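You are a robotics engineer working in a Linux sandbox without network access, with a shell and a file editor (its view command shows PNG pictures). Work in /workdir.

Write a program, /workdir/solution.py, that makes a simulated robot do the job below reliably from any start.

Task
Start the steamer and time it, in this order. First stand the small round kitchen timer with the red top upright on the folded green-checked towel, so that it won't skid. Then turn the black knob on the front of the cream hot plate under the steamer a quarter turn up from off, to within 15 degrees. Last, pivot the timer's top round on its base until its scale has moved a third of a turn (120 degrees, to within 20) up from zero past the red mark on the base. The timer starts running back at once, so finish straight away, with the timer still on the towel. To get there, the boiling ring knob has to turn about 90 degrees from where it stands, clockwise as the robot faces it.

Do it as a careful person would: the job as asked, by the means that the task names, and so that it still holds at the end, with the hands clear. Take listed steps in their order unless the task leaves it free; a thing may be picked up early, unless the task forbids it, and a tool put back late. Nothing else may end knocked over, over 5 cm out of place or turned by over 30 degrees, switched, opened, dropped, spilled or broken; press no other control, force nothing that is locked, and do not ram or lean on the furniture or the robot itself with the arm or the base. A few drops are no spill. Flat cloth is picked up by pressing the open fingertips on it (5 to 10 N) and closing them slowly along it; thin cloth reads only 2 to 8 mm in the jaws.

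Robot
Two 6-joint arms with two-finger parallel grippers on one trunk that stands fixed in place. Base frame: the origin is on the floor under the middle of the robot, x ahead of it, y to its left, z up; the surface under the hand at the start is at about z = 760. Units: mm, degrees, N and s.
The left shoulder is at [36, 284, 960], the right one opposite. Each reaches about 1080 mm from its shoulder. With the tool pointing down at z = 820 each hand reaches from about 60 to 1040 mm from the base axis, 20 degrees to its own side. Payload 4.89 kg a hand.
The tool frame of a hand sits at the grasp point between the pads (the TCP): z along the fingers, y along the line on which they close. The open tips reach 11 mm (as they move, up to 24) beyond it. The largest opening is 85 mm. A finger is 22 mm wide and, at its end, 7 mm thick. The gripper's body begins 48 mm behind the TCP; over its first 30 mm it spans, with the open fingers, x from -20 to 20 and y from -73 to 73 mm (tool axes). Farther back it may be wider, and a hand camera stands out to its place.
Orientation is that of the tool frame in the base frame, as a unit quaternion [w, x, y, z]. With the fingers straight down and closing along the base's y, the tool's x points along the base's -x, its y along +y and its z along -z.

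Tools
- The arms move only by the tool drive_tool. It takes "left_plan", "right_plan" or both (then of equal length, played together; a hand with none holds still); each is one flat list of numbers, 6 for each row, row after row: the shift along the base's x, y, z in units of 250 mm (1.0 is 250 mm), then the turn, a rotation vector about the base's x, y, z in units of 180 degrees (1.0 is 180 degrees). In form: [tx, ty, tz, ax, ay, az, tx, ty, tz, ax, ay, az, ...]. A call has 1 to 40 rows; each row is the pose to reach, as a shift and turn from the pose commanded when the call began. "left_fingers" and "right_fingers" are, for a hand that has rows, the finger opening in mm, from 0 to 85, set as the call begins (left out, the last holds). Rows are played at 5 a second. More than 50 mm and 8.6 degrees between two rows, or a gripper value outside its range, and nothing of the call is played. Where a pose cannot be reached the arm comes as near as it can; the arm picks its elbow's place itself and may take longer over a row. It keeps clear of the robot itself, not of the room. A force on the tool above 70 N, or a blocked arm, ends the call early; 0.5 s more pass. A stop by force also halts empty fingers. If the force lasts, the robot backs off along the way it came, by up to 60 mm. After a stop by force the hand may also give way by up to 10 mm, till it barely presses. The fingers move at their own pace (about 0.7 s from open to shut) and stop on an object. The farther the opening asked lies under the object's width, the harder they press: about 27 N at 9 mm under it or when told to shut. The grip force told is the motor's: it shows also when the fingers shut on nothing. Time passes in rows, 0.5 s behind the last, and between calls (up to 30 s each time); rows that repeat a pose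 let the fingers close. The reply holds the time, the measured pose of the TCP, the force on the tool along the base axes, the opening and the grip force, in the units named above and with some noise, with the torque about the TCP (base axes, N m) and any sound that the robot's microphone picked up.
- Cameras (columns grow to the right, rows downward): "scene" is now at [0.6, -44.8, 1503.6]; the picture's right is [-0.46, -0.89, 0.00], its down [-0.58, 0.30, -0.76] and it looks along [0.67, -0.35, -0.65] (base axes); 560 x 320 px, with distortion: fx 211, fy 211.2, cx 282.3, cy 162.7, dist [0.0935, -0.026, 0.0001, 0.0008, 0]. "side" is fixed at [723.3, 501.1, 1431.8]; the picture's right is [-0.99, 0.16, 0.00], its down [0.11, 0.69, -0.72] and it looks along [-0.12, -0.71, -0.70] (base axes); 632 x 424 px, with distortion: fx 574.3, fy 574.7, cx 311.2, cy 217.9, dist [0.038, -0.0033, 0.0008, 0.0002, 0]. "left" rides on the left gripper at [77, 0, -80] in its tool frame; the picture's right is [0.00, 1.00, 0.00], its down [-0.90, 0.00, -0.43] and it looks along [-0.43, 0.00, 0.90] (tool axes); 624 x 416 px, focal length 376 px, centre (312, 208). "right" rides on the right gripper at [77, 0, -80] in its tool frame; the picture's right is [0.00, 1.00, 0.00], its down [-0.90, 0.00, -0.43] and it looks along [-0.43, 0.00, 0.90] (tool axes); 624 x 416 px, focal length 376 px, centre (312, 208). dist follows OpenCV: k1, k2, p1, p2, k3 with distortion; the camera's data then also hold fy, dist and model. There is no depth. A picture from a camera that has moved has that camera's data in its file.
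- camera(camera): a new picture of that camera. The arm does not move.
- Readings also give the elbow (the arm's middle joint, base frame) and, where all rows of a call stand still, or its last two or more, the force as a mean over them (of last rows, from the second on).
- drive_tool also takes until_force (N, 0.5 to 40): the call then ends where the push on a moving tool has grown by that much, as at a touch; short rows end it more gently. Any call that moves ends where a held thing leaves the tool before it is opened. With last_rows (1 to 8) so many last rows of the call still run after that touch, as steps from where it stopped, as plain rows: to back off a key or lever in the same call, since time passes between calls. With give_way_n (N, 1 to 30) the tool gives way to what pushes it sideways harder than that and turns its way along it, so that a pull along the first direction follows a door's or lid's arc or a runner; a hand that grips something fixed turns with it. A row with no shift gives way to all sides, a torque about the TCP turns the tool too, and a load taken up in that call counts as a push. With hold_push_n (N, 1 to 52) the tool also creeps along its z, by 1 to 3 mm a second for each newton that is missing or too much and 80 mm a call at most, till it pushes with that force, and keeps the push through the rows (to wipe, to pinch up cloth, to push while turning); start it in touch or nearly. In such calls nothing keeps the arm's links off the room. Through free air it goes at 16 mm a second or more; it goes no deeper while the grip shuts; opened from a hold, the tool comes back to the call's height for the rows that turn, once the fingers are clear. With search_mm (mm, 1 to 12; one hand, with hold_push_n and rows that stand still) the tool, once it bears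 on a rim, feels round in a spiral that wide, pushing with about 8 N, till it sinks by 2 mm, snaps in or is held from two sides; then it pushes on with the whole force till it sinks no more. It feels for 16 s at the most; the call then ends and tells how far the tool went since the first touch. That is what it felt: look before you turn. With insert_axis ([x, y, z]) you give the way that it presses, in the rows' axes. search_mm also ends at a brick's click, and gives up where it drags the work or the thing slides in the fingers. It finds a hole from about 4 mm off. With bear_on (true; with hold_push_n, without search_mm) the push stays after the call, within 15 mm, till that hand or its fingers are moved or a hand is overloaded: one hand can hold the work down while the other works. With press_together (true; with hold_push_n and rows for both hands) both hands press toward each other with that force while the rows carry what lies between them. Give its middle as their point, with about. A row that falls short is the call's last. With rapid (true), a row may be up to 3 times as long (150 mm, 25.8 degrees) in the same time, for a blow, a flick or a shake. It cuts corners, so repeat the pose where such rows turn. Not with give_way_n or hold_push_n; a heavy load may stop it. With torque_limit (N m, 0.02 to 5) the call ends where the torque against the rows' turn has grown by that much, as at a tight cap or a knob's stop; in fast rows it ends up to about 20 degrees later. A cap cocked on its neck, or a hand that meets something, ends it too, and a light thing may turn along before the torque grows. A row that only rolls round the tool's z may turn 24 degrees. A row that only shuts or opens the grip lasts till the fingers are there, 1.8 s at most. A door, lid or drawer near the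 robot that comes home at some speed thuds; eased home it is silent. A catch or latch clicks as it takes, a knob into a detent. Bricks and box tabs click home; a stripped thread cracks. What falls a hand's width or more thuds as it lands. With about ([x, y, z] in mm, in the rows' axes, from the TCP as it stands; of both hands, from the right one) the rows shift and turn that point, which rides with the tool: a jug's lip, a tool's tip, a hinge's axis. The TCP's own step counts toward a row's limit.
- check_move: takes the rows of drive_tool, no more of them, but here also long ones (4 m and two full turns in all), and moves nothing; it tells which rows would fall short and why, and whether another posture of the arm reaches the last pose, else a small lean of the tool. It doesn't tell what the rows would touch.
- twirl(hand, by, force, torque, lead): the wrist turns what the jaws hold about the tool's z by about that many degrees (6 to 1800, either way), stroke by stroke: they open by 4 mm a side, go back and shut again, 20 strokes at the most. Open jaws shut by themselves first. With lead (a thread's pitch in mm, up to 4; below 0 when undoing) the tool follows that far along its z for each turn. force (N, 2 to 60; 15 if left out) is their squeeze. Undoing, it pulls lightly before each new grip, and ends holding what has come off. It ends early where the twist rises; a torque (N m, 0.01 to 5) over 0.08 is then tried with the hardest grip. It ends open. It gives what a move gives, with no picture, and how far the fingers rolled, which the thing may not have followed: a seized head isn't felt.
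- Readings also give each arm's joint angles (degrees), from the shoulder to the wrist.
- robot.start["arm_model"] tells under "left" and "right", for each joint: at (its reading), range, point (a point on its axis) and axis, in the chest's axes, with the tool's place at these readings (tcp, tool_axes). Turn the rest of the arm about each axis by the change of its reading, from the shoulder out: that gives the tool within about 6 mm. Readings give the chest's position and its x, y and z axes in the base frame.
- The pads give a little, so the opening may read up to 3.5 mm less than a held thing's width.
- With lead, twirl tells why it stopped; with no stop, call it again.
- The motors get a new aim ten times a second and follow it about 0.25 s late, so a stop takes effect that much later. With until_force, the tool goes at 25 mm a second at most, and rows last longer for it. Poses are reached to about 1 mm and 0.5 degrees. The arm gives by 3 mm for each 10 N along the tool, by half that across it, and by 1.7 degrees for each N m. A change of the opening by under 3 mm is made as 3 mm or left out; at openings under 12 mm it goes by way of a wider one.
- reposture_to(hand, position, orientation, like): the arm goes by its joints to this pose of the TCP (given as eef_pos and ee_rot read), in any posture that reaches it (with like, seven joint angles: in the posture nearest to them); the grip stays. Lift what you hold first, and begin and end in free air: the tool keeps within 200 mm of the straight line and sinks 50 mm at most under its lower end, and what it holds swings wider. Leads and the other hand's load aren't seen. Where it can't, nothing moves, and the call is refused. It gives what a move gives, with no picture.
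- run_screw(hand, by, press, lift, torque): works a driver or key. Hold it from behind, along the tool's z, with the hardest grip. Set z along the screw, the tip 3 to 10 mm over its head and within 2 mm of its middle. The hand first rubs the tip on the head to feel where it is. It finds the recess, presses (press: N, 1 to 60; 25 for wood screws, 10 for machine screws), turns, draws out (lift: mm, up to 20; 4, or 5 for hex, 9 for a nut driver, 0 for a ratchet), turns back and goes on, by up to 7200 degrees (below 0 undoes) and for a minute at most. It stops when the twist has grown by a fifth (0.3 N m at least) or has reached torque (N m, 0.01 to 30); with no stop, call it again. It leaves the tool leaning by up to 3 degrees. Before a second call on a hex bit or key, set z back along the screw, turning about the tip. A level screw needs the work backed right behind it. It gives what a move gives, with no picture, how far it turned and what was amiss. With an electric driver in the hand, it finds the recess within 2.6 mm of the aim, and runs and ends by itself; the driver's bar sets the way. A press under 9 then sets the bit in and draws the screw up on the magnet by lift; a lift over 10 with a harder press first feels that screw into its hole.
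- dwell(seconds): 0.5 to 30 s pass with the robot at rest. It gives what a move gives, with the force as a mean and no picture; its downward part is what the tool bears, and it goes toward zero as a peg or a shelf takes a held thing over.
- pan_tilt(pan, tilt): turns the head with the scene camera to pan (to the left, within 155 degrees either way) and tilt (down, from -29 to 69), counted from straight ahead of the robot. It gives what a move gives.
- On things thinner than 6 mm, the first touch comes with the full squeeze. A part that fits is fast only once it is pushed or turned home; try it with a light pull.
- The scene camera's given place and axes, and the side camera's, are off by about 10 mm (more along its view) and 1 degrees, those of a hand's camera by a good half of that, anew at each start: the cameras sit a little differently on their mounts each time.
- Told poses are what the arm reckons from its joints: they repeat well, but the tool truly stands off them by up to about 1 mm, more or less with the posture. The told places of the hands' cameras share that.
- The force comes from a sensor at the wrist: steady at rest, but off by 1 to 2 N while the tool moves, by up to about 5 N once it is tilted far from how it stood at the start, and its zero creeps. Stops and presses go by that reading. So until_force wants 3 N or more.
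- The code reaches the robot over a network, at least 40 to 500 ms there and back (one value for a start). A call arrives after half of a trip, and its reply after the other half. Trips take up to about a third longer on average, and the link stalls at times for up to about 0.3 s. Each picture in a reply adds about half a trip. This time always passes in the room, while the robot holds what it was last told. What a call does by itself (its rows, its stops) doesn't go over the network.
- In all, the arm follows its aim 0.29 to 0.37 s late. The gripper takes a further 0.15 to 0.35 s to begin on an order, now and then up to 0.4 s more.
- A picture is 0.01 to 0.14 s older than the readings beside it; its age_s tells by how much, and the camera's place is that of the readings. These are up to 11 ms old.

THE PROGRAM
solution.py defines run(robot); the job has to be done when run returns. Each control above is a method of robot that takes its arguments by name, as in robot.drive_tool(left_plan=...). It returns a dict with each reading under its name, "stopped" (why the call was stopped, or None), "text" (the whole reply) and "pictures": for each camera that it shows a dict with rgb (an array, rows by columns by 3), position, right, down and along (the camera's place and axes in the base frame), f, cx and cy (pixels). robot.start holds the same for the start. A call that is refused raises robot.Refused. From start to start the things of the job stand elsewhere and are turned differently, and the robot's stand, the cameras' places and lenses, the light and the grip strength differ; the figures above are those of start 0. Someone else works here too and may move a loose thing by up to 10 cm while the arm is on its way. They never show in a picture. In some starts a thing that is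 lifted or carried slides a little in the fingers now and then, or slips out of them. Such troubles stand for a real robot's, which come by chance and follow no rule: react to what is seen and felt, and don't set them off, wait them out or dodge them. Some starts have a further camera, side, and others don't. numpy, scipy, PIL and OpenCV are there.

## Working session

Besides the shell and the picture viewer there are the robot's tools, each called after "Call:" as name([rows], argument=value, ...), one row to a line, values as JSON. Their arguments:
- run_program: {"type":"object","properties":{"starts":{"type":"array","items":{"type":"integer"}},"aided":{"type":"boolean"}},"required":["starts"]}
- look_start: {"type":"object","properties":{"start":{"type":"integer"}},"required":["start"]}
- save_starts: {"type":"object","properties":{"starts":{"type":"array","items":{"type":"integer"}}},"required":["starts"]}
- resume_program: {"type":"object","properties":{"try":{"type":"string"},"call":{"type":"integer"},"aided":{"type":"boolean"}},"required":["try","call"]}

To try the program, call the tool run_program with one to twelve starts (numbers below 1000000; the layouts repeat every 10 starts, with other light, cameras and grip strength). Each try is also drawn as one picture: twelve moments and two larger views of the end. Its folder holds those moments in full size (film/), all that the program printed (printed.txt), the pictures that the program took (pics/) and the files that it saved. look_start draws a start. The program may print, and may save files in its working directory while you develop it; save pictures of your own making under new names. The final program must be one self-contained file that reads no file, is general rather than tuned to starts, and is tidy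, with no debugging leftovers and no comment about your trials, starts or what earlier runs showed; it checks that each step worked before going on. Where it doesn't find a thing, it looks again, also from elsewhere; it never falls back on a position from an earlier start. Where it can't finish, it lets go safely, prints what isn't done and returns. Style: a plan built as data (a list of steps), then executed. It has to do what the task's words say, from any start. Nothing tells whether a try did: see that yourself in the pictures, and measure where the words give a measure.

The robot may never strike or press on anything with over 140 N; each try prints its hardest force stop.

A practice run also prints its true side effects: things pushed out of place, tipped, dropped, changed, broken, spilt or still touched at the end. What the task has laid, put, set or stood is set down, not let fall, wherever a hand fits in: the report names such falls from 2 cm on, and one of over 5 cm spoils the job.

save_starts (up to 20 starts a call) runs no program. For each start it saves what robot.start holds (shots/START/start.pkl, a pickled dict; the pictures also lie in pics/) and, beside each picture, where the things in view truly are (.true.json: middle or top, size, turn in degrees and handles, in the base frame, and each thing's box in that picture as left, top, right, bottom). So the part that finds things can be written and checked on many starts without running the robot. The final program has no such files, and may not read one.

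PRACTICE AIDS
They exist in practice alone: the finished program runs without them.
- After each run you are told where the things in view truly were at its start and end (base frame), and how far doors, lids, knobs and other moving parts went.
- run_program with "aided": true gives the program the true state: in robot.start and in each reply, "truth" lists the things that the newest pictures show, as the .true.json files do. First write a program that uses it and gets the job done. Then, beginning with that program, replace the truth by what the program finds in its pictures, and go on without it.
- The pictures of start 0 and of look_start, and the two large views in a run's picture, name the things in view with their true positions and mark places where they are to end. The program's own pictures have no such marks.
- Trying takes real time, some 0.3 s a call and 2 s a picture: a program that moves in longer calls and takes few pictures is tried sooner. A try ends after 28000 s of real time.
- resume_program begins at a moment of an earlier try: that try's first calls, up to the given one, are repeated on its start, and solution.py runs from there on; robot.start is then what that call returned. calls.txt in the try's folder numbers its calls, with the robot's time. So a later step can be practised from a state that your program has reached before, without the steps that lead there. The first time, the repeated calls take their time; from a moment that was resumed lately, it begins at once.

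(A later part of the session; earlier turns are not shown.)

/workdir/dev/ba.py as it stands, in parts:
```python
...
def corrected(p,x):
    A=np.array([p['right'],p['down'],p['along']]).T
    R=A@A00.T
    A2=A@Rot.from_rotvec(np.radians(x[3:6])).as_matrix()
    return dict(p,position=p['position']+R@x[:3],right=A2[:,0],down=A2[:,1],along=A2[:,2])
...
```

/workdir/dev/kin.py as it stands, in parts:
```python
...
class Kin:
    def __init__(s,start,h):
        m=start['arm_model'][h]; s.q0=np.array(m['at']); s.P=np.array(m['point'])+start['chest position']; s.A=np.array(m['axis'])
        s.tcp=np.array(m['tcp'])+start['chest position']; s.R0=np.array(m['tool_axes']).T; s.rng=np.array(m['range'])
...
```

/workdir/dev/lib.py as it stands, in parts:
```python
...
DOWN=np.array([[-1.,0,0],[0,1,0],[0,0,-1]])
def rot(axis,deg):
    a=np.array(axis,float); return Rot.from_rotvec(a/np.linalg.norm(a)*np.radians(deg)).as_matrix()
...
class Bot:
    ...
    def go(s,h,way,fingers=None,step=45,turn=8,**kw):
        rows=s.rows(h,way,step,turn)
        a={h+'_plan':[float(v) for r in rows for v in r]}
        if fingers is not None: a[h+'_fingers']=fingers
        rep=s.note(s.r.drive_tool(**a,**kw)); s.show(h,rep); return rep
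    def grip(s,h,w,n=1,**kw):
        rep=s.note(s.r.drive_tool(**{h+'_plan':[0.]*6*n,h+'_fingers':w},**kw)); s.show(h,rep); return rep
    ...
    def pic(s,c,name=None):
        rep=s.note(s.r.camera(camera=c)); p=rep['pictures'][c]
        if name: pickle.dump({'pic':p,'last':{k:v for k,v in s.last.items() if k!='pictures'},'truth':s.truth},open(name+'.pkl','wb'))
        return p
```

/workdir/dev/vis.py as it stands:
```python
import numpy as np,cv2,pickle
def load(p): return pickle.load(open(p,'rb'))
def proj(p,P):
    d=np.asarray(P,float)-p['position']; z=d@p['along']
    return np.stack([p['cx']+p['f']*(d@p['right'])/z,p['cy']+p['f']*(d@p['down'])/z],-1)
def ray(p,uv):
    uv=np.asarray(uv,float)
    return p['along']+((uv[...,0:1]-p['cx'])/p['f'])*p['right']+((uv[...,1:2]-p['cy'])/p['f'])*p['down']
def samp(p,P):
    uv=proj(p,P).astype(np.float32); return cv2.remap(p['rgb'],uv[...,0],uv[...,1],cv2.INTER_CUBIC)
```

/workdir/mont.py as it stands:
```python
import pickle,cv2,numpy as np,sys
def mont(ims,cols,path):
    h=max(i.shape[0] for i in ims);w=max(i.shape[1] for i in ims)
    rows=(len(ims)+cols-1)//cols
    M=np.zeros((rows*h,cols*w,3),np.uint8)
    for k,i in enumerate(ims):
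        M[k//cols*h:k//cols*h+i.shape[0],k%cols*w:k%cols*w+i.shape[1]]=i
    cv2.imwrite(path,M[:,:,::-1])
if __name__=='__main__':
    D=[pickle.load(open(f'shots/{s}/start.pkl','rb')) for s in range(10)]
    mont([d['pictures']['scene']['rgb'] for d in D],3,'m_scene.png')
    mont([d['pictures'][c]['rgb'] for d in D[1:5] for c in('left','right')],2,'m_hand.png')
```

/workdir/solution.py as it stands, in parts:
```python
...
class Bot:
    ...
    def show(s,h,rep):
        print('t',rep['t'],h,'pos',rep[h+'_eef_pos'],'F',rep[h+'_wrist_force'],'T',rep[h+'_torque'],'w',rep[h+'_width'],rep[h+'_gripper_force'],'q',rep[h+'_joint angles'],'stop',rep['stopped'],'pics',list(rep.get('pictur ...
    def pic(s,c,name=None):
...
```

Call:
resume_program(try="runs/005_start3", call=40, aided=true)

```text
start 3: the program ran to its end; ended at 106 s after 17 calls; force stops 0; side effects: none; picture: runs/006_start3/film.png
truly, at the start (base frame, mm): kitchen timer middle [709.0, 191.0, 777.0], turned -81.0 degrees; folded tea towel middle [617.0, 33.0, 768.0], turned 121.0 degrees; boiling ring knob middle [920.0, -160.0, 805.0], turned to 0.0 degrees (shut 0.0, open 165.0); dial middle [709.0, 191.0, 808.0], turned to 0.0 degrees (shut 0.0, open 355.0); dish cloth middle [844.0, -429.0, 774.0], its own corners [[758.0, -464.0, 761.0], [858.0, -326.0, 762.0], [944.0, -397.0, 761.0], [768.0, -528.0, 762.0]], 33% lying open; cheese bowl middle [835.0, 348.0, 794.0], turned -50.0 degrees; teaspoon middle [835.0, 215.0, 767.0], turned 7.0 degrees; lower steamer tray middle [1110.0, -160.0, 1090.0], turned -90.0 degrees; steamer pot middle [1110.0, -160.0, 961.0], turned -90.0 degrees
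truly, at the end (base frame, mm): kitchen timer middle [617.0, 33.0, 794.0], turned -84.0 degrees; folded tea towel middle [617.0, 33.0, 768.0], turned 121.0 degrees; boiling ring knob middle [920.0, -160.0, 805.0], turned to 90.3 degrees (shut 0.0, open 165.0); dial middle [617.0, 33.0, 824.0], turned to 82.6 degrees (shut 0.0, open 355.0); teaspoon middle [835.0, 215.0, 767.0], turned 7.0 degrees; dish cloth middle [844.0, -429.0, 774.0], its own corners [[758.0, -464.0, 761.0], [858.0, -326.0, 762.0], [944.0, -397.0, 761.0], [768.0, -528.0, 762.0]], 33% lying open; cheese bowl middle [835.0, 348.0, 794.0], turned -50.0 degrees
truly, parts that move: boiling ring knob turns from 0 (shut) to 165 (open) degrees: 0 at the start, 0 to 90.3 on the way, 90.3 at the end; dial turns from 0 (shut) to 355 (open) degrees: 0 at the start, 0 to 117.7 on the way, 82.6 at the end
t 58.1 [617.4, 33.1, 836.3] F [-0.1, 0.1, 0.1] T [-0.01, 0.0, 0.03] w 85.2 0.0 None []
t 60.3 [617.4, 33.2, 836.4] F [0.2, 0.2, 0.4] T [-0.03, 0.04, 0.04] w 62.0 32.5 None []
   TRUTH timer [617.0, 33.0, 794.0] -81.0 0 dial 0.1 towel [617.0, 33.0, 768.0] 121.0
t 62.1 [616.6, 32.5, 836.3] F [-0.4, -0.6, 2.3] T [0.11, 0.06, 0.04] w 62.0 32.5 None []
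   TRUTH timer [617.0, 33.0, 794.0] -83.0 0 dial 8.5 towel [617.0, 33.0, 768.0] 121.0
t 64.2 [617.1, 33.0, 836.5] F [-0.3, 0.0, 2.1] T [0.03, 0.08, 0.05] w 62.0 32.7 None []
   TRUTH timer [617.0, 33.0, 794.0] -82.0 0 dial 29.0 towel [617.0, 33.0, 768.0] 121.0
t 66.8 [617.0, 32.8, 836.4] F [-0.6, 0.7, 5.2] T [0.14, 0.11, 0.06] w 62.0 32.8 None []
   TRUTH timer [617.0, 33.0, 794.0] -83.0 0 dial 68.6 towel [617.0, 33.0, 768.0] 121.0
t 69.6 [616.9, 32.9, 836.4] F [-1.5, -2.1, 4.8] T [-0.06, 0.07, 0.06] w 62.0 33.0 None []
   TRUTH timer [617.0, 33.0, 794.0] -84.0 0 dial 117.7 towel [617.0, 33.0, 768.0] 121.0
t 72.3 [616.9, 33.0, 836.4] F [-0.1, 0.6, -0.4] T [-0.07, 0.0, 0.02] w 84.8 0.0 None []
   TRUTH timer [617.0, 33.0, 794.0] -84.0 0 dial 116.1 towel [617.0, 33.0, 768.0] 121.0
t 74.3 [617.5, 33.6, 928.0] F [-0.2, 0.4, -0.7] T [-0.05, -0.01, 0.0] w 84.8 0.1 None []
   TRUTH timer [617.0, 33.0, 794.0] -84.0 0 dial 114.2 towel [617.0, 33.0, 768.0] 121.0
-0.9, 0.0, 112.4, -4.8, -72.2, -8.9]
right_elbow: [56.0, -411.0, 1385.0]
chest position: [0.0, -0.1, 959.9]
chest axes: [[1.0, 0.0, 0.0], [0.0, 1.0, 0.0], [0.0, 0.0, 1.0]]
head pan, tilt: [20.8, 42.5]
   TRUTH timer [617.0, 33.0, 794.0] -84.0 0 dial 82.9 towel [617.0, 33.0, 768.0] 121.0
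```

```bash
cd /workdir; cat > dev/e5.py <<'E'
def slant(el,az=0,roll=0): return rot(Z,az)@rot(Y,-(90-el))@DOWN@rot(Z,180+roll)
def fork(el,az,psi):
    z=slant(el,az)[:,2]; b=np.array([0,-np.sin(np.radians(psi)),np.cos(np.radians(psi))])
    y=np.cross(z,b); y/=np.linalg.norm(y); return np.array([np.cross(y,z),y,z]).T
def run(robot):
    b=Bot(robot); b.show=lambda *a:None
    P=np.array([929,-160,805.])
    def kn(): b.pic('right'); return b.truth['boiling ring knob']['now']
    first=True
    for el,az,w,d,off in [(25,0,14,17,(0,0,0)),(22,15,14,17,(0,0,0)),(22,15,8,17,(0,0,0)),(22,15,12,17,(0,0,0)),(22,15,14,17,(-4,0,0)),(22,15,14,17,(3,0,0)),(22,15,14,17,(0,3,3)),(22,15,14,17,(0,-3,-3)),(22,15,14,17,(0,3,-3)),(22,15,14,17,(0,-3,3)),(25,25,14,17,(0,0,0)),(22,-15,14,17,(0,0,0))]:
        R=fork(el,az,0); G=P+[-19,0,0]-R[:,2]*d+off
        if first: b.go('right',[(G-R[:,2]*70+[0,0,70],R)]); first=False
        b.go('right',[(G-R[:,2]*35,R)],fingers=25); F0=np.array(b.grip('right',25,2)['right_wrist_force'])
        r=b.go('right',[(G,R)],step=10); b.grip('right',w); out=[]
        k0=kn()
        for a in (30,60,90):
            r=b.go('right',[(G,fork(el,az,a-15)),(G,fork(el,az,a))]); out.append(f"{kn():5.1f} F{np.array(r['right_wrist_force'])-F0} w{r['right_width']} g{r['right_gripper_force']}")
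        b.grip('right',25); k1=kn(); b.grip('right',w)
        b.go('right',[(G,fork(el,az,a)) for a in (75,60,45,30,15,0,-5)]); k2=kn(); b.grip('right',25)
        b.go('right',[(G-R[:,2]*35,R)])
        print(el,az,w,d,off,k0,'|'.join(out),'end',k1,'back',k2)
E
cat dev/lib.py dev/e5.py > solution.py; sed -n 12,16p runs/005_start3/calls.txt
```

```text
12 18.5 s drive_tool
13 22.8 s reposture_to
14 25.8 s drive_tool
15 26.1 s camera
16 26.6 s camera
```

Call:
resume_program(try="runs/005_start3", call=40, aided=true)

```text
start 3: the program ran to its end; ended at 391 s after 217 calls; force stops 7, the hardest at 80 N; side effects: none; picture: runs/007_start3/film.png
truly, at the start (base frame, mm): kitchen timer middle [709.0, 191.0, 777.0], turned -81.0 degrees; folded tea towel middle [617.0, 33.0, 768.0], turned 121.0 degrees; boiling ring knob middle [920.0, -160.0, 805.0], turned to 0.0 degrees (shut 0.0, open 165.0); dial middle [709.0, 191.0, 808.0], turned to 0.0 degrees (shut 0.0, open 355.0); dish cloth middle [844.0, -429.0, 774.0], its own corners [[758.0, -464.0, 761.0], [858.0, -326.0, 762.0], [944.0, -397.0, 761.0], [768.0, -528.0, 762.0]], 33% lying open; cheese bowl middle [835.0, 348.0, 794.0], turned -50.0 degrees; teaspoon middle [835.0, 215.0, 767.0], turned 7.0 degrees; lower steamer tray middle [1110.0, -160.0, 1090.0], turned -90.0 degrees; steamer pot middle [1110.0, -160.0, 961.0], turned -90.0 degrees
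truly, at the end (base frame, mm): kitchen timer middle [617.0, 33.0, 794.0], turned -81.0 degrees; folded tea towel middle [617.0, 33.0, 768.0], turned 121.0 degrees; boiling ring knob middle [926.0, -171.0, 805.0], turned to 44.6 degrees (shut 0.0, open 165.0); dial middle [617.0, 33.0, 824.0], turned to 0.1 degrees (shut 0.0, open 355.0); boiling ring middle [1116.0, -165.0, 809.0], turned -88.0 degrees; steamer pot middle [1115.0, -165.0, 961.0], turned -88.0 degrees; dish cloth middle [844.0, -429.0, 774.0], its own corners [[758.0, -464.0, 761.0], [858.0, -326.0, 762.0], [944.0, -397.0, 761.0], [768.0, -528.0, 762.0]], 33% lying open; lower steamer tray middle [1115.0, -165.0, 1090.0], turned -88.0 degrees; teaspoon middle [835.0, 215.0, 767.0], turned 7.0 degrees; cheese bowl middle [835.0, 348.0, 794.0], turned -50.0 degrees; steamer lid middle [1115.0, -165.0, 1224.0], turned -88.0 degrees
truly, parts that move: boiling ring knob turns from 0 (shut) to 165 (open) degrees: 0 at the start, 0 to 165 on the way, 44.6 at the end; dial turns from 0 (shut) to 355 (open) degrees: 0 at the start, 0 to 0.1 on the way, 0.1 at the end
25 0 14 17 (0, 0, 0) 90.0 100.5 F[-29.7  -2.6   9.3] w13.6 g4.3|127.2 F[-54.1  -9.4  16.7] w20.4 g15.4|139.8 F[-9.4 -2.6  5.5] w15.6 g0.0 end 140.0 back 81.2
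22 15 14 17 (0, 0, 0) 69.3  91.7 F[-46.2 -29.3  11.6] w24.0 g31.9| 39.2 F[-5.1 -1.3  2.6] w14.8 g1.0| 96.1 F[-5.3  2.3  2.2] w14.4 g0.0 end 98.7 back -0.0
22 15 8 17 (0, 0, 0) -0.0  29.2 F[-11.1  -3.9   4.4] w9.6 g17.3| 60.7 F[-12.4  -5.3   6.5] w12.0 g19.0| 90.5 F[-13.3  -2.5   7.6] w14.0 g19.0 end 90.3 back -0.0
22 15 12 17 (0, 0, 0) -0.0  27.5 F[-3.3 -0.1 -0.4] w11.6 g0.1| 60.3 F[-4.   0.9 -0.1] w12.0 g2.1| 91.6 F[-7.3  2.   1.8] w14.0 g19.5 end 91.5 back 42.6
22 15 14 17 (-4, 0, 0) 45.2 111.2 F[-47.9 -19.3   6.2] w28.0 g28.9|151.3 F[-23.5 -15.3 -10.1] w28.8 g19.1|165.0 F[-2.8 -1.4 -1.9] w26.0 g20.3 end 164.0 back 73.9
22 15 14 17 (3, 0, 0) 80.7 102.3 F[-7.2 -9.2  4.6] w17.6 g7.2|157.2 F[-43.7 -10.4   2.4] w14.8 g10.6|161.3 F[-7.6 -3.8  3.9] w15.2 g0.4 end 155.2 back 165.0
22 15 14 17 (0, 3, 3) 165.0 165.0 F[ -1.5 -13.3  12.5] w24.4 g32.7|165.0 F[  2.7 -41.2  20.7] w25.6 g33.1|165.0 F[-3.  -3.  10.4] w14.8 g11.8 end 165.0 back 100.2
22 15 14 17 (0, -3, -3) 100.9 131.5 F[-7.8 -2.2  5.3] w9.2 g0.0|160.1 F[-46.   12.4  10.6] w15.2 g2.7|165.0 F[-8.9 -7.4  6.4] w16.4 g0.3 end 165.0 back 156.1
22 15 14 17 (0, 3, -3) 165.0 165.0 F[-11.4  -2.9  -2.2] w25.2 g32.5|165.0 F[-20.6  16.3 -15.9] w19.2 g19.2|165.0 F[-2.3  2.4 -2.2] w14.0 g0.0 end 165.0 back 105.7
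22 15 14 17 (0, -3, 3) -0.0   3.2 F[-8.1  0.9  3. ] w17.6 g5.2| 46.0 F[-4.8  1.5  3.3] w17.2 g3.9| 48.8 F[-1.   1.9  8.3] w17.2 g3.7 end 45.5 back 19.9
25 25 14 17 (0, 0, 0) -0.0   1.3 F[-9.3  5.5  4.3] w16.8 g1.1| 10.6 F[-8.6  9.6  8.6] w17.6 g2.1| 68.2 F[-5.2  5.3 16.5] w18.0 g4.8 end 72.7 back 27.8
22 -15 14 17 (0, 0, 0) 42.6  45.2 F[-27.4  -5.7  11.6] w15.6 g5.9| 45.9 F[-34.5 -15.5   7.9] w18.4 g10.1| 44.1 F[-6.   1.4  0.9] w14.0 g0.1 end 44.2 back 43.4
```

```bash
cd /workdir; cat > dev/e5.py <<'E'
def slant(el,az=0,roll=0): return rot(Z,az)@rot(Y,-(90-el))@DOWN@rot(Z,180+roll)
def fork(el,az,psi):
    z=slant(el,az)[:,2]; b=np.array([0,-np.sin(np.radians(psi)),np.cos(np.radians(psi))])
    y=np.cross(z,b); y/=np.linalg.norm(y); return np.array([np.cross(y,z),y,z]).T
def run(robot):
    b=Bot(robot); b.show=lambda h,r:r['stopped'] and print('  STOP',r['stopped'][:90])
    P=np.array([929,-160,805.])
    def kn(): b.pic('right'); return b.truth['boiling ring knob']['now']
    first=True
    for el,az,w,d,off in [(25,0,8,19,(0,0,0)),(22,15,8,19,(0,0,0)),(22,15,8,19,(-3,0,0)),(22,15,8,19,(3,0,0)),(22,15,8,19,(0,2,2)),(22,15,8,19,(0,-2,-2)),(22,15,8,19,(0,2,-2)),(22,15,8,19,(0,-2,2)),(25,25,8,19,(0,0,0)),(22,-15,8,19,(0,0,0)),(18,15,8,19,(0,0,0))]:
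        R=fork(el,az,0); G=P+[-19,0,0]-R[:,2]*d+off
        if first: b.go('right',[(G-R[:,2]*70+[0,0,70],R)]); first=False
        b.go('right',[(G-R[:,2]*35,R)],fingers=30); F0=np.array(b.grip('right',30,2)['right_wrist_force'])
        r=b.go('right',[(G,R)],step=10,until_force=6); r=b.grip('right',w); out=[f"F{np.array(r['right_wrist_force'])-F0} w{r['right_width']}"]
        k0=kn()
        for a in (45,90):
            r=b.go('right',[(G,fork(el,az,a-d_)) for d_ in(30,15,0)]); out.append(f"{kn():5.1f} F{np.array(r['right_wrist_force'])-F0} w{r['right_width']} g{r['right_gripper_force']}")
        b.grip('right',30); k1=kn(); b.grip('right',w)
        b.go('right',[(G,fork(el,az,a)) for a in (75,60,45,30,15,1)]); b.grip('right',30); k2=kn()
        b.go('right',[(G-R[:,2]*35,R)])
        print(el,az,w,d,off,k0,'|'.join(out),'end',k1,'back',k2,b.truth['boiling ring knob']['pivot'])
        if k2>15: break
E
cat dev/lib.py dev/e5.py > solution.py
```

```text
(no output)
```

Call:
resume_program(try="runs/005_start3", call=13, aided=true)

```text
start 3: the program ran to its end; ended at 316 s after 177 calls; force stops 0; side effects: none; picture: runs/008_start3/film.png
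truly, at the start (base frame, mm): kitchen timer middle [709.0, 191.0, 777.0], turned -81.0 degrees; folded tea towel middle [617.0, 33.0, 768.0], turned 121.0 degrees; boiling ring knob middle [920.0, -160.0, 805.0], turned to 0.0 degrees (shut 0.0, open 165.0); dial middle [709.0, 191.0, 808.0], turned to 0.0 degrees (shut 0.0, open 355.0); dish cloth middle [844.0, -429.0, 774.0], its own corners [[758.0, -464.0, 761.0], [858.0, -326.0, 762.0], [944.0, -397.0, 761.0], [768.0, -528.0, 762.0]], 33% lying open; cheese bowl middle [835.0, 348.0, 794.0], turned -50.0 degrees; teaspoon middle [835.0, 215.0, 767.0], turned 7.0 degrees; lower steamer tray middle [1110.0, -160.0, 1090.0], turned -90.0 degrees; steamer pot middle [1110.0, -160.0, 961.0], turned -90.0 degrees
truly, at the end (base frame, mm): kitchen timer middle [617.0, 33.0, 794.0], turned -81.0 degrees; folded tea towel middle [617.0, 33.0, 768.0], turned 121.0 degrees; boiling ring knob middle [920.0, -160.0, 805.0], turned to 0.3 degrees (shut 0.0, open 165.0); dial middle [617.0, 33.0, 824.0], turned to 0.1 degrees (shut 0.0, open 355.0); boiling ring middle [1110.0, -160.0, 809.0], turned -90.0 degrees; dish cloth middle [844.0, -429.0, 774.0], its own corners [[758.0, -464.0, 761.0], [858.0, -326.0, 762.0], [944.0, -397.0, 761.0], [768.0, -528.0, 762.0]], 33% lying open; steamer pot middle [1110.0, -160.0, 961.0], turned -90.0 degrees; lower steamer tray middle [1110.0, -160.0, 1090.0], turned -90.0 degrees; cheese bowl middle [835.0, 348.0, 794.0], turned -50.0 degrees; teaspoon middle [835.0, 215.0, 767.0], turned 7.0 degrees
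truly, parts that move: boiling ring knob turns from 0 (shut) to 165 (open) degrees: 0 at the start, 0 to 93.7 on the way, 0.3 at the end; dial turns from 0 (shut) to 355 (open) degrees: 0 at the start, 0 to 0.1 on the way, 0.1 at the end
25 0 8 19 (0, 0, 0) 0.0 F[ 0.6 -2.1  0.9] w9.6| 45.2 F[ 0.1 -3.3  0.2] w13.2 g20.3| 90.3 F[ 5.3 -0.9  0.1] w13.6 g18.6 end 90.9 back 0.8 [929.0, -160.0, 805.0]
22 15 8 19 (0, 0, 0) -0.0 F[-1.5 -3.1 -0.3] w12.4| 45.2 F[-1.3 -4.7  0.4] w10.4 g19.6| 90.6 F[-1.6 -3.4  0.4] w14.0 g21.9 end 89.8 back 0.4 [929.0, -160.0, 805.0]
22 15 8 19 (-3, 0, 0) -0.0 F[ 0.4 -2.5  0. ] w11.6| 45.2 F[ 1.5 -5.3 -0.2] w10.4 g20.9| 90.8 F[ 4.2 -3.6  0.6] w12.8 g21.0 end 90.9 back -0.0 [929.0, -160.0, 805.0]
  STOP stopped in row 4 (right hand): the force on the tool changed by as much as was asked; the 
22 15 8 19 (3, 0, 0) -0.0 F[-7.9 -1.   1.6] w12.4| 45.2 F[-12.6  -4.5   3.9] w10.8 g19.5| 90.7 F[-17.8  -2.1   3.7] w14.0 g20.5 end 90.3 back 0.7 [929.0, -160.0, 805.0]
22 15 8 19 (0, 2, 2) -0.0 F[-2.3 -7.4  2.3] w12.4| 45.0 F[ -2.1 -16.2   0.9] w10.8 g21.7| 90.8 F[ -1.5 -15.5   0.3] w13.2 g20.6 end 90.8 back 0.0 [929.0, -160.0, 805.0]
22 15 8 19 (0, -2, -2) -0.0 F[-2.4  3.1  0. ] w12.0| 45.5 F[-5.7  7.6 -0.4] w10.4 g18.8| 92.8 F[-4.8 14.3  2.8] w14.0 g20.6 end 92.7 back 0.8 [929.0, -160.0, 805.0]
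22 15 8 19 (0, 2, -2) -0.0 F[-4.5 -5.2  0.9] w12.4| 45.4 F[-4.1 -8.   2.2] w10.4 g22.1| 90.4 F[-3.1 -7.2  5.4] w14.0 g20.7 end 90.3 back 0.4 [929.0, -160.0, 805.0]
22 15 8 19 (0, -2, 2) -0.0 F[-1.3  3.1  0.3] w12.4| 45.5 F[-3.6  1.8  0.2] w10.4 g21.5| 90.3 F[-3.7  1.   0.3] w14.0 g20.8 end 90.5 back 0.2 [929.0, -160.0, 805.0]
  STOP stopped in row 4 (right hand): the force on the tool changed by as much as was asked; the 
25 25 8 19 (0, 0, 0) -0.0 F[-2.  -2.8  3. ] w13.6| 44.9 F[-9.2 -6.4  4.6] w9.6 g18.0| 91.3 F[-10.9  -6.7   6.4] w14.4 g23.4 end 91.3 back 0.4 [930.0, -160.0, 805.0]
22 -15 8 19 (0, 0, 0) 0.5 F[-1.  -0.9 -0.2] w12.4| 46.2 F[-0.2  0.3 -0.9] w14.0 g20.6| 89.7 F[-5.7  0.8  0.2] w12.8 g17.3 end 89.8 back 0.4 [930.0, -160.0, 805.0]
18 15 8 19 (0, 0, 0) -0.0 F[-0.9 -0.4  0. ] w12.0| 45.1 F[-2.9 -2.6 -0.6] w10.0 g18.3| 90.8 F[-1.8 -3.9 -0.2] w12.8 g21.2 end 90.6 back 0.3 [930.0, -160.0, 805.0]
```

```bash
cd /workdir; cat > t.py <<'E'
import sys; sys.path.insert(0,'dev')
from ba import *
from mont import mont
out=load('ba.pkl'); ims=[]
u,v=np.meshgrid(np.arange(-200,200,1/3),np.arange(-50,50,1/3))
for s,k in((3,0),(6,0),(14,0)):
    d=load(f'runs/004_start{s}/right_k{k}.pkl'); p=corrected(d['pic'],out[s,'right'][0]); P=np.array(d['truth']['boiling ring knob']['pivot'])
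    im=samp(p,P+np.stack([1+0*u,-u,-v],-1))
    for g in range(0,1200,150): im[::4,g]=(255,255,0)
    for g in range(0,300,30): im[g,::6]=(255,255,0)
    ims.append(im); print(np.median(im[130:170,820:870].reshape(-1,3),0),np.median(im[60:70,500:700].reshape(-1,3),0),np.median(im[280:,500:700].reshape(-1,3),0))
mont(ims,1,'m.png')
ims=[]
for s,c in((1,'scene'),(5,'scene'),(9,'scene'),(2,'right'),(4,'right'),(13,'left')):
    im=load(f'shots/{s}/start.pkl')['pictures'][c]['rgb']; L=np.log(cv2.GaussianBlur(im.astype(np.float32),(0,0),.7)+10)
    ref=np.median((L-L[...,1:2]).reshape(-1,3),0); L-=ref
    g=L[...,1]-np.maximum(L[...,0],L[...,2]); g2=L[...,1]-(L[...,0]+L[...,2])/2
    ims.append(cv2.resize(np.hstack([im,cv2.applyColorMap(np.clip(128+g2*600,0,255).astype(np.uint8),cv2.COLORMAP_JET)[...,::-1]]),(800,240),interpolation=cv2.INTER_AREA))
mont(ims,2,'m2.png')
E
python3 t.py
```

```text
[33. 37. 38.] [59. 56. 54.] [91. 88. 94.]
[36. 42. 44.] [74.5 75.  65. ] [ 92.  93. 102.]
[32. 33. 31.] [78. 69. 62.] [87. 79. 79.]
```

View /workdir/m.png

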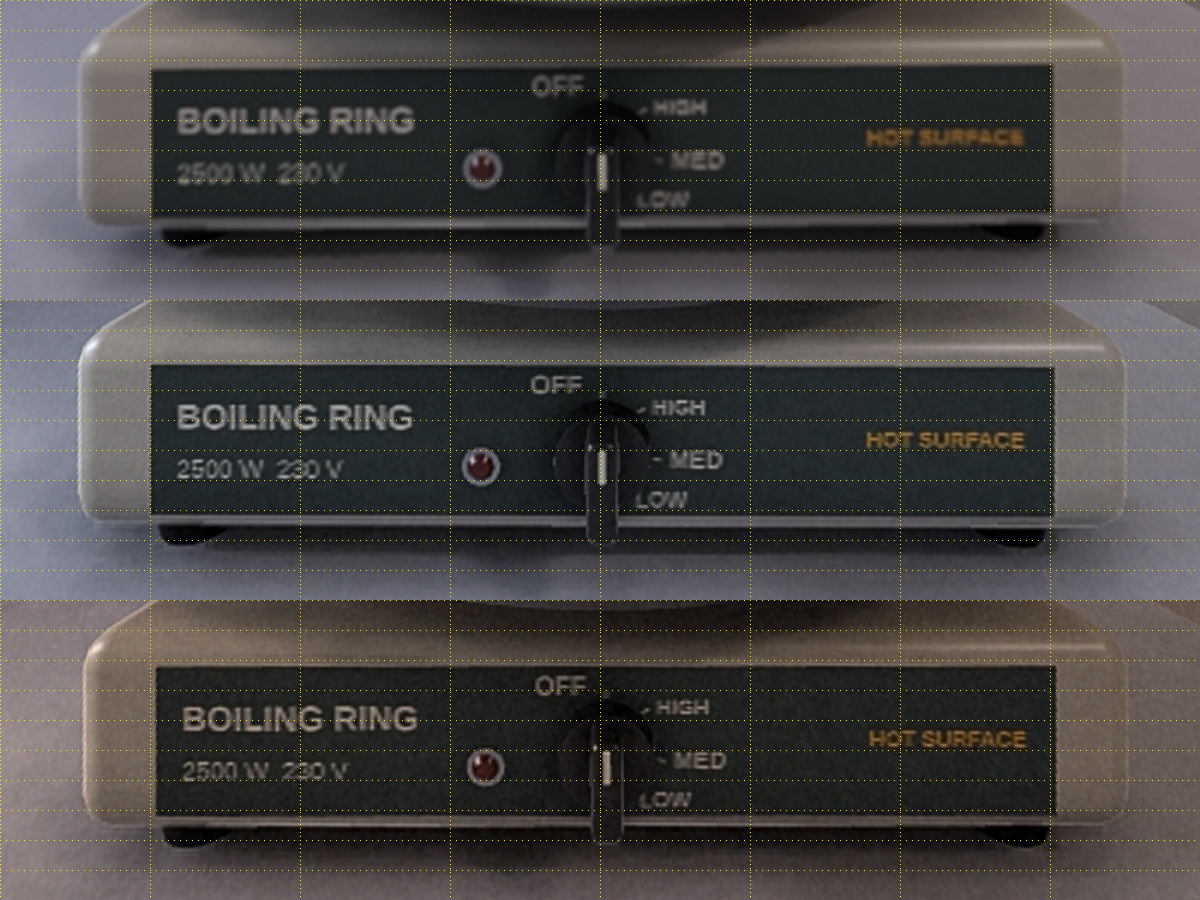

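View /workdir/m2.png

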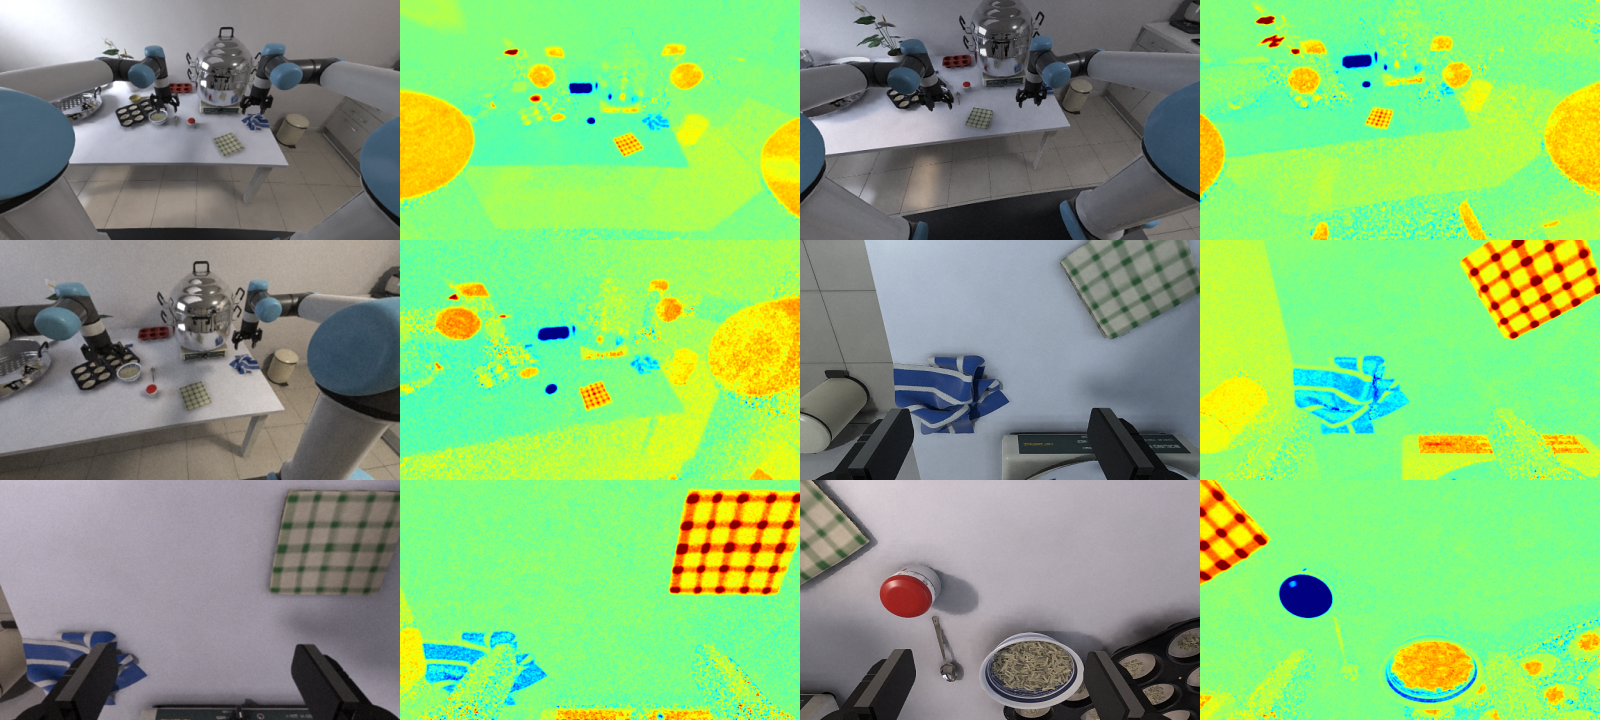

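```bash
cd /workdir; cat > t.py <<'E'
import sys; sys.path.insert(0,'dev')
from ba import *
out=load('ba.pkl')
a=np.linspace(0,2*np.pi,48,endpoint=False); Dn=np.c_[np.cos(a),np.sin(a)]
V=[]
def sup(rgb,near):
    im=cv2.GaussianBlur(rgb.astype(np.float32),(0,0),.7); im=cv2.resize(im,None,fx=2,fy=2,interpolation=cv2.INTER_LINEAR)+8
    m=(im[...,0]>1.6*im[...,1:].max(2)).astype(np.uint8); m=cv2.morphologyEx(m,cv2.MORPH_OPEN,cv2.getStructuringElement(cv2.MORPH_ELLIPSE,(11,11)))
    cs,_=cv2.findContours(m,cv2.RETR_EXTERNAL,cv2.CHAIN_APPROX_NONE); c=min(cs,key=lambda c:np.linalg.norm(c[:,0].mean(0)/2-near))[:,0]/2-.25
    return (c@Dn.T).max(0)
for s in(3,4,6,9,13,14):
    for k in range(4):
        d=load(f'runs/004_start{s}/left_t{k}.pkl'); p=corrected(d['pic'],out[s,'left'][0]); T=np.array(d['truth']['kitchen timer']['centre'])-[0,0,17]
        V.append((s,p,T,sup(p['rgb'],proj(p,T+[0,0,57]))))
for n in('t2','t3','t4'):
    p=corrected(load(f'runs/003_start3/{n}.pkl')['pic'],out[3,'left'][0]); T=np.array([709,191,760.]); V.append((3,p,T,sup(p['rgb'],proj(p,T+[0,0,57]))))
def pts(v):
    rings=[(v[0],v[1]),(v[2],57),(26,v[3]),(19,v[4])]
    return np.vstack([np.c_[r*Dn,z+0*a] for r,z in rings])
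def res(w): return np.array([(proj(p,T+d+pts(w))@Dn.T).max(0)-h for (s,p,T,h),d in zip(V,w[5:].reshape(-1,3))])
r=least_squares(lambda w:np.r_[res(w).ravel()/2,w[5:]/.8],np.r_[31,50.5,29.5,60,62.5,np.zeros(3*len(V))],loss='soft_l1')
print(r.x[:5]); print(np.c_[r.x[5:].reshape(-1,3),res(r.x).std(1)].T)
E
python3 t.py
```

```text
[30.48 50.42 28.17 58.68 61.91]
[[-0.19 -0.52 -0.75  0.29  0.12 -0.07 -0.36  1.43 -0.07 -0.51 -0.03  0.49  0.35 -0.01  0.08  1.47 -0.12 -0.26 -0.27  1.38  0.11 -0.22 -0.37  2.99
  -1.32 -0.42 -0.86]
 [-0.14 -0.2   0.71  0.12 -0.38 -0.25  0.5  -0.27  0.47  0.34  0.83  0.74 -0.47 -0.3   0.44  0.51 -0.6  -0.35 -0.76  1.1  -0.26 -0.52 -0.26  1.12
   0.09  0.3   0.79]
 [ 0.73  1.22  0.5  -0.45  0.62  1.18  0.25 -0.22  0.28  0.49 -0.03 -0.79  0.64  0.94  0.42 -0.4  -0.97 -1.68 -1.22 -2.01 -1.02 -1.34 -1.64 -2.15
   0.26  0.19  0.02]
 [ 0.35  0.34  0.26  0.96  0.26  0.28  0.22  0.47  0.4   0.37  0.33  1.35  0.27  0.31  0.2   0.47  0.26  0.3   0.34  0.73  0.36  0.4   0.4   1.39
   0.36  0.46  0.42]]
```

```bash
cd /workdir; cat > main.py <<'E'
"""Stand the kitchen timer on the towel, switch the hot plate on, then wind the timer.

Lengths are in mm, angles in degrees and places in the base frame, unless said otherwise.
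"""
from collections import namedtuple
from itertools import product

import cv2
import numpy as np
from scipy.optimize import least_squares
from scipy.spatial.transform import Rotation

X, Y, Z = np.eye(3)
TABLE = 760.0

# What the task asks for.
KNOB_GOAL = 90.0
DIAL_GOAL = 120.0
RUN_BACK = 1.0              # degrees a second by which a wound timer unwinds
LEAVING_TIME = 5.0          # seconds from letting go of the wound timer to the end

# The timer, with heights above its foot.
TIMER_RADIUS, TIMER_HEIGHT = 31.0, 63.0
DOME_RINGS = ((30.5, 50.4), (28.2, 57.0), (26.0, 58.7), (19.0, 61.9))   # radius, height
MARK_HEIGHTS, NUMERAL_HEIGHTS = (25.5, 31.5), (44.5, 48.5)
CARRY_GRIP = 38.0           # TCP height at which the pads hold both base and top
DIAL_GRIP = 59.0            # TCP height at which they hold the top alone
CARRY_LIFT = 35.0

# The folded towel.
TOWEL_SIDE, TOWEL_THICKNESS, TOWEL_FACE = 160.0, 17.0, 9.0

# The hot plate, in a frame at the knob's root: x into the panel, y to the left, z up.
KNOB_HEIGHT = 45.0
PANEL_HALF_WIDTH, PANEL_BOTTOM, PANEL_TOP = 150.0, -21.5, 28.5
BAR_FRONT, BAR_MIDDLE, BAR_THICKNESS = 24.0, 19.0, 9.0
POINTER_SPAN = (4.0, 14.0)
PLATE_HALF, POT_RADIUS, POT_BOTTOM = 181.0, 227.0, 53.0

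# The arm and its hand; spheres are x, y, z and radius in the tool frame.
ARM_LENGTH, ARM_OFFSET, WRIST_LINK, TOOL_LENGTH = 817.0, 134.0, 100.0, 242.0
ROLL_LIMIT = 165.0
OPEN = 85.0
DOWN = np.diag([-1.0, 1.0, -1.0])
CAMERA_PLACE = np.array([77.0, 0.0, -80.0])
CAMERA_AXES = np.array([[0, -0.9021, -0.4316], [1, 0, 0], [0, -0.4316, 0.9021]])
HAND_SPHERES = np.array([(0, 0, -z, 38) for z in range(105, 270, 27)]
                        + [(-39, y, -z, 18) for y in (-11, 11) for z in (84, 106)]
                        + [(0, 0, -68, 24), (84, 0, -90, 22), (55, 0, -108, 12)], float)


class Trouble(Exception):
    """Something kept a step from going as planned."""


# ---------------------------------------------------------------- geometry

class Pose(namedtuple("Pose", "position axes")):
    """A frame: its origin, and its axes as the columns of a matrix."""

    def to_world(self, points):
        return self.position + np.asarray(points, float) @ self.axes.T

    def to_local(self, points):
        return (np.asarray(points, float) - self.position) @ self.axes

    def shifted(self, shift):
        return Pose(self.position + shift, self.axes)

    def back(self, distance):
        return self.shifted(-distance * self.axes[:, 2])


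def turn(axis, degrees):
    return Rotation.from_rotvec(np.asarray(axis) * np.radians(degrees)).as_matrix()


def compass(degrees):
    """Level unit vectors at these azimuths."""
    angle = np.radians(degrees)
    return np.stack([np.cos(angle), np.sin(angle), np.zeros_like(angle)], -1)


def azimuth(vector):
    return np.degrees(np.arctan2(vector[1], vector[0]))


def wrap(degrees, period=360.0):
    return (degrees + period / 2) % period - period / 2


def unit(vector):
    return vector / np.linalg.norm(vector, axis=-1, keepdims=True)


def level_distance(a, b):
    return np.linalg.norm((a - b)[..., :2], axis=-1)


def at_height(point, height):
    return np.array([point[0], point[1], height])


def tool_down(yaw=0.0, tilt=0.0):
    """Fingers down, tilted forward about the line on which they close, then yawed."""
    return turn(Z, yaw) @ turn(Y, -tilt) @ DOWN


def tool_level(yaw, dip, bar_angle=0.0):
    """Fingers forward and dipped, camera on top, pads along a bar turned clockwise about x."""
    along = tool_down(yaw, 90 - dip)[:, 2]
    across = unit(np.cross(along, turn(X, bar_angle) @ Z))
    return np.column_stack([np.cross(across, along), across, along])


def between(start, poses, step, turn_step=8.0):
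    """Poses that lead from start through the given ones, at most one step apart."""
    path = []
    for end in poses:
        shift = end.position - start.position
        spin = Rotation.from_matrix(end.axes @ start.axes.T).as_rotvec(degrees=True)
        count = int(max(np.linalg.norm(shift) / step, np.linalg.norm(spin) / turn_step)) + 1
        path += [Pose(start.position + shift * part, turn(spin, part) @ start.axes)
                 for part in np.arange(1, count + 1) / count]
        start = end
    return path


def box_distance(points, middle, half):
    return np.linalg.norm(np.maximum(np.abs(points - middle) - half, 0), axis=-1)


def cylinder_distance(points, foot, radius, height):
    up = points[:, 2] - foot[2]
    return np.hypot(np.maximum(level_distance(points, foot) - radius, 0),
                    np.maximum(np.maximum(-up, up - height), 0))


def steamer_distance(points, plate):
    """Distance of points from the hot plate, the steamer on it and the steamer's handles."""
    local = plate.to_local(points) - PLATE_HALF * X
    return np.min([box_distance(local, 0, (PLATE_HALF, PLATE_HALF, 35)),
                   cylinder_distance(local, POT_BOTTOM * Z, POT_RADIUS, 480),
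                   box_distance(local, 280 * Z, (60, 292, 105))], axis=0)


# ---------------------------------------------------------------- pictures

class View:
    """A picture, the pose of its camera and a mask of what the robot's fingers hide."""

    def __init__(self, picture, camera=None):
        self.camera = camera or Pose(np.array(picture["position"], float), np.column_stack(
            [picture["right"], picture["down"], picture["along"]]))
        self.focal = np.array([picture["f"], picture.get("fy", picture["f"])], float)
        self.centre = np.array([picture["cx"], picture["cy"]], float)
        self.radial = np.array(picture.get("dist", (0, 0)), float)[:2]
        self.rgb = cv2.GaussianBlur(np.asarray(picture["rgb"], np.float32), (0, 0), 0.7)
        self.bright = self.rgb.max(axis=2)
        self.hidden = np.zeros(self.bright.shape, np.uint8)

    def stretch(self, flat):
        square = np.minimum((flat ** 2).sum(-1, keepdims=True), 3.5)
        return 1 + self.radial[0] * square + self.radial[1] * square ** 2

    def pixels(self, local):
        flat = local[..., :2] / np.maximum(local[..., 2:], 1e-3)
        return flat * self.stretch(flat) * self.focal + self.centre

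    def project(self, points):
        return self.pixels(self.camera.to_local(points))

    def hit(self, pixels, height):
        """Where the rays through these pixels meet a level plane."""
        flat = bent = (np.asarray(pixels, float) - self.centre) / self.focal
        for _ in range(5):
            flat = bent / self.stretch(flat)
        rays = np.concatenate([flat, np.ones_like(flat[..., :1])], -1) @ self.camera.axes.T
        length = (self.camera.position[2] - height) / np.maximum(-rays[..., 2:], 1e-3)
        return self.camera.position + rays * length

    def sample(self, image, points):
        """Values of image at a grid of points; nan where they are out of sight."""
        pixels = self.project(points)
        values = pick(np.where(self.hidden, np.nan, image), pixels)
        inside = (pixels >= 0) & (pixels <= np.array(image.shape[::-1]) - 1)
        return np.where(inside.all(-1), values, np.nan)

    def hide(self, points):
        """Mask the convex body with these corners."""
        pixels = np.clip(self.project(points), -5000, 5000).astype(np.int32)
        cv2.fillConvexPoly(self.hidden, cv2.convexHull(pixels), 1)

    def tints(self):
        """How much greener, and how much bluer, than the bare table each pixel is."""
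        red, green, blue = np.log(self.rgb + 10).transpose(2, 0, 1)
        greenness, blueness = green - (red + blue) / 2, blue - red
        plain = (self.bright > np.percentile(self.bright, 40)) & (np.abs(blueness) < 0.35)
        smooth = cv2.blur(greenness, (5, 5))
        return greenness - np.percentile(smooth[plain], 25), blueness - np.median(blueness[plain])


def pick(image, pixels):
    pixels = np.clip(pixels, -1e4, 1e4).astype(np.float32)
    return cv2.remap(image.astype(np.float32), pixels[..., 0], pixels[..., 1],
                     cv2.INTER_LINEAR, borderMode=cv2.BORDER_REPLICATE)


def edge_points(edges):
    """Points, directions and bright sides along edges given as (from, to, bright side, count)."""
    rows = [(point, np.subtract(b, a), bright)
            for a, b, bright, count in edges for point in np.linspace(a, b, count)]
    return np.array(rows, float).transpose(1, 0, 2)


def edge_normals(project, edges, values):
    points, directions, bright = edges
    pixels = project(points, values)
    normals = unit((project(points + 0.01 * directions, values) - pixels)[:, ::-1] * [1, -1])
    side = ((project(points + 0.1 * bright, values) - pixels) * normals).sum(1)
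    return normals * np.sign(side)[:, None]


def fit_edges(image, project, edges, values, prior, spread, reaches):
    """Adjust values till project(points, values) lies on the image's dark-to-bright steps.

    Returns them with the share of the points that then lie on such a step.
    """
    points, normals = edges[0], edge_normals(project, edges, values)
    for reach in reaches:
        offsets = np.arange(-reach - 0.5, reach + 0.6, 0.25)
        pixels = project(points, values)
        profiles = pick(image, pixels[:, None] + normals[:, None] * offsets[:, None])
        slopes = profiles[:, 4:] - profiles[:, :-4]
        peaks = offsets[2:-2][slopes.argmax(1)]
        weights = np.maximum(slopes - 0.6 * slopes.max(1, keepdims=True), 1e-9)
        weights *= np.abs(offsets[2:-2] - peaks[:, None]) <= 2
        steps = pixels + normals * (weights @ offsets[2:-2] / weights.sum(1))[:, None]
        clear = slopes.max(1) > 2.5

        def misses(trial):
            return ((project(points, trial) - steps) * normals).sum(1)

        values = least_squares(lambda trial: np.r_[2 * misses(trial)[clear], (trial - prior) / spread],
                               values, loss="soft_l1").x
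    return values, np.mean(clear & (np.abs(misses(values)) < 1))


def mounted_camera(error):
    """A hand camera's pose in the tool frame, given its mounting error (shift, turn)."""
    return Pose(CAMERA_PLACE + error[:3], CAMERA_AXES @ turn(error[3:], 1))


def fit_camera_mount(view, brightest, opening):
    """Mounting error of a hand camera, from the outline of the open finger pads."""
    inner = opening / 2 - 0.2
    outline = (((-7, inner, 10), (7, inner, 10), -Y, 10),
               ((-10.4, inner, 6), (-10.4, inner, -15), -Y, 14),
               ((10.5, inner + 1.7, 7.9), (10.5, inner + 5.7, 7.9), Z, 8),
               ((10.4, inner + 7.3, 5.2), (10.4, inner + 7.3, 2), Y, 4))
    edges = edge_points([(mirror * a, mirror * b, mirror * bright, count)
                         for mirror in np.array([(1, 1, 1), (1, -1, 1)])
                         for a, b, bright, count in outline])

    def project(points, error):
        return view.pixels(mounted_camera(error).to_local(points))

    span = np.arange(-22.0, 23.0)
    shifts = np.array(list(product(span[4:-4], span[4:-4], span[::2]))) @ CAMERA_AXES.T
    pixels = project(edges[0] - shifts[:, None], np.zeros(6))
    across = 4 * edge_normals(project, edges, np.zeros(6))
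    level = np.log(cv2.GaussianBlur(brightest, (0, 0), 1.3) + 8)
    contrast = np.clip(pick(level, pixels + across) - pick(level, pixels - across), -0.3, 0.7)
    rough = np.r_[shifts[contrast.mean(1).argmax()], 0, 0, 0]
    return fit_edges(brightest, project, edges, rough, 0, np.repeat([6, 0.4], 3), (6, 3, 2.5))


GRID_STEP = 4.0
TABLE_GRID = np.stack(np.meshgrid(np.arange(250, 1300, GRID_STEP), np.arange(-700, 800, GRID_STEP),
                                  [TABLE], indexing="ij"), -1)[:, :, 0]


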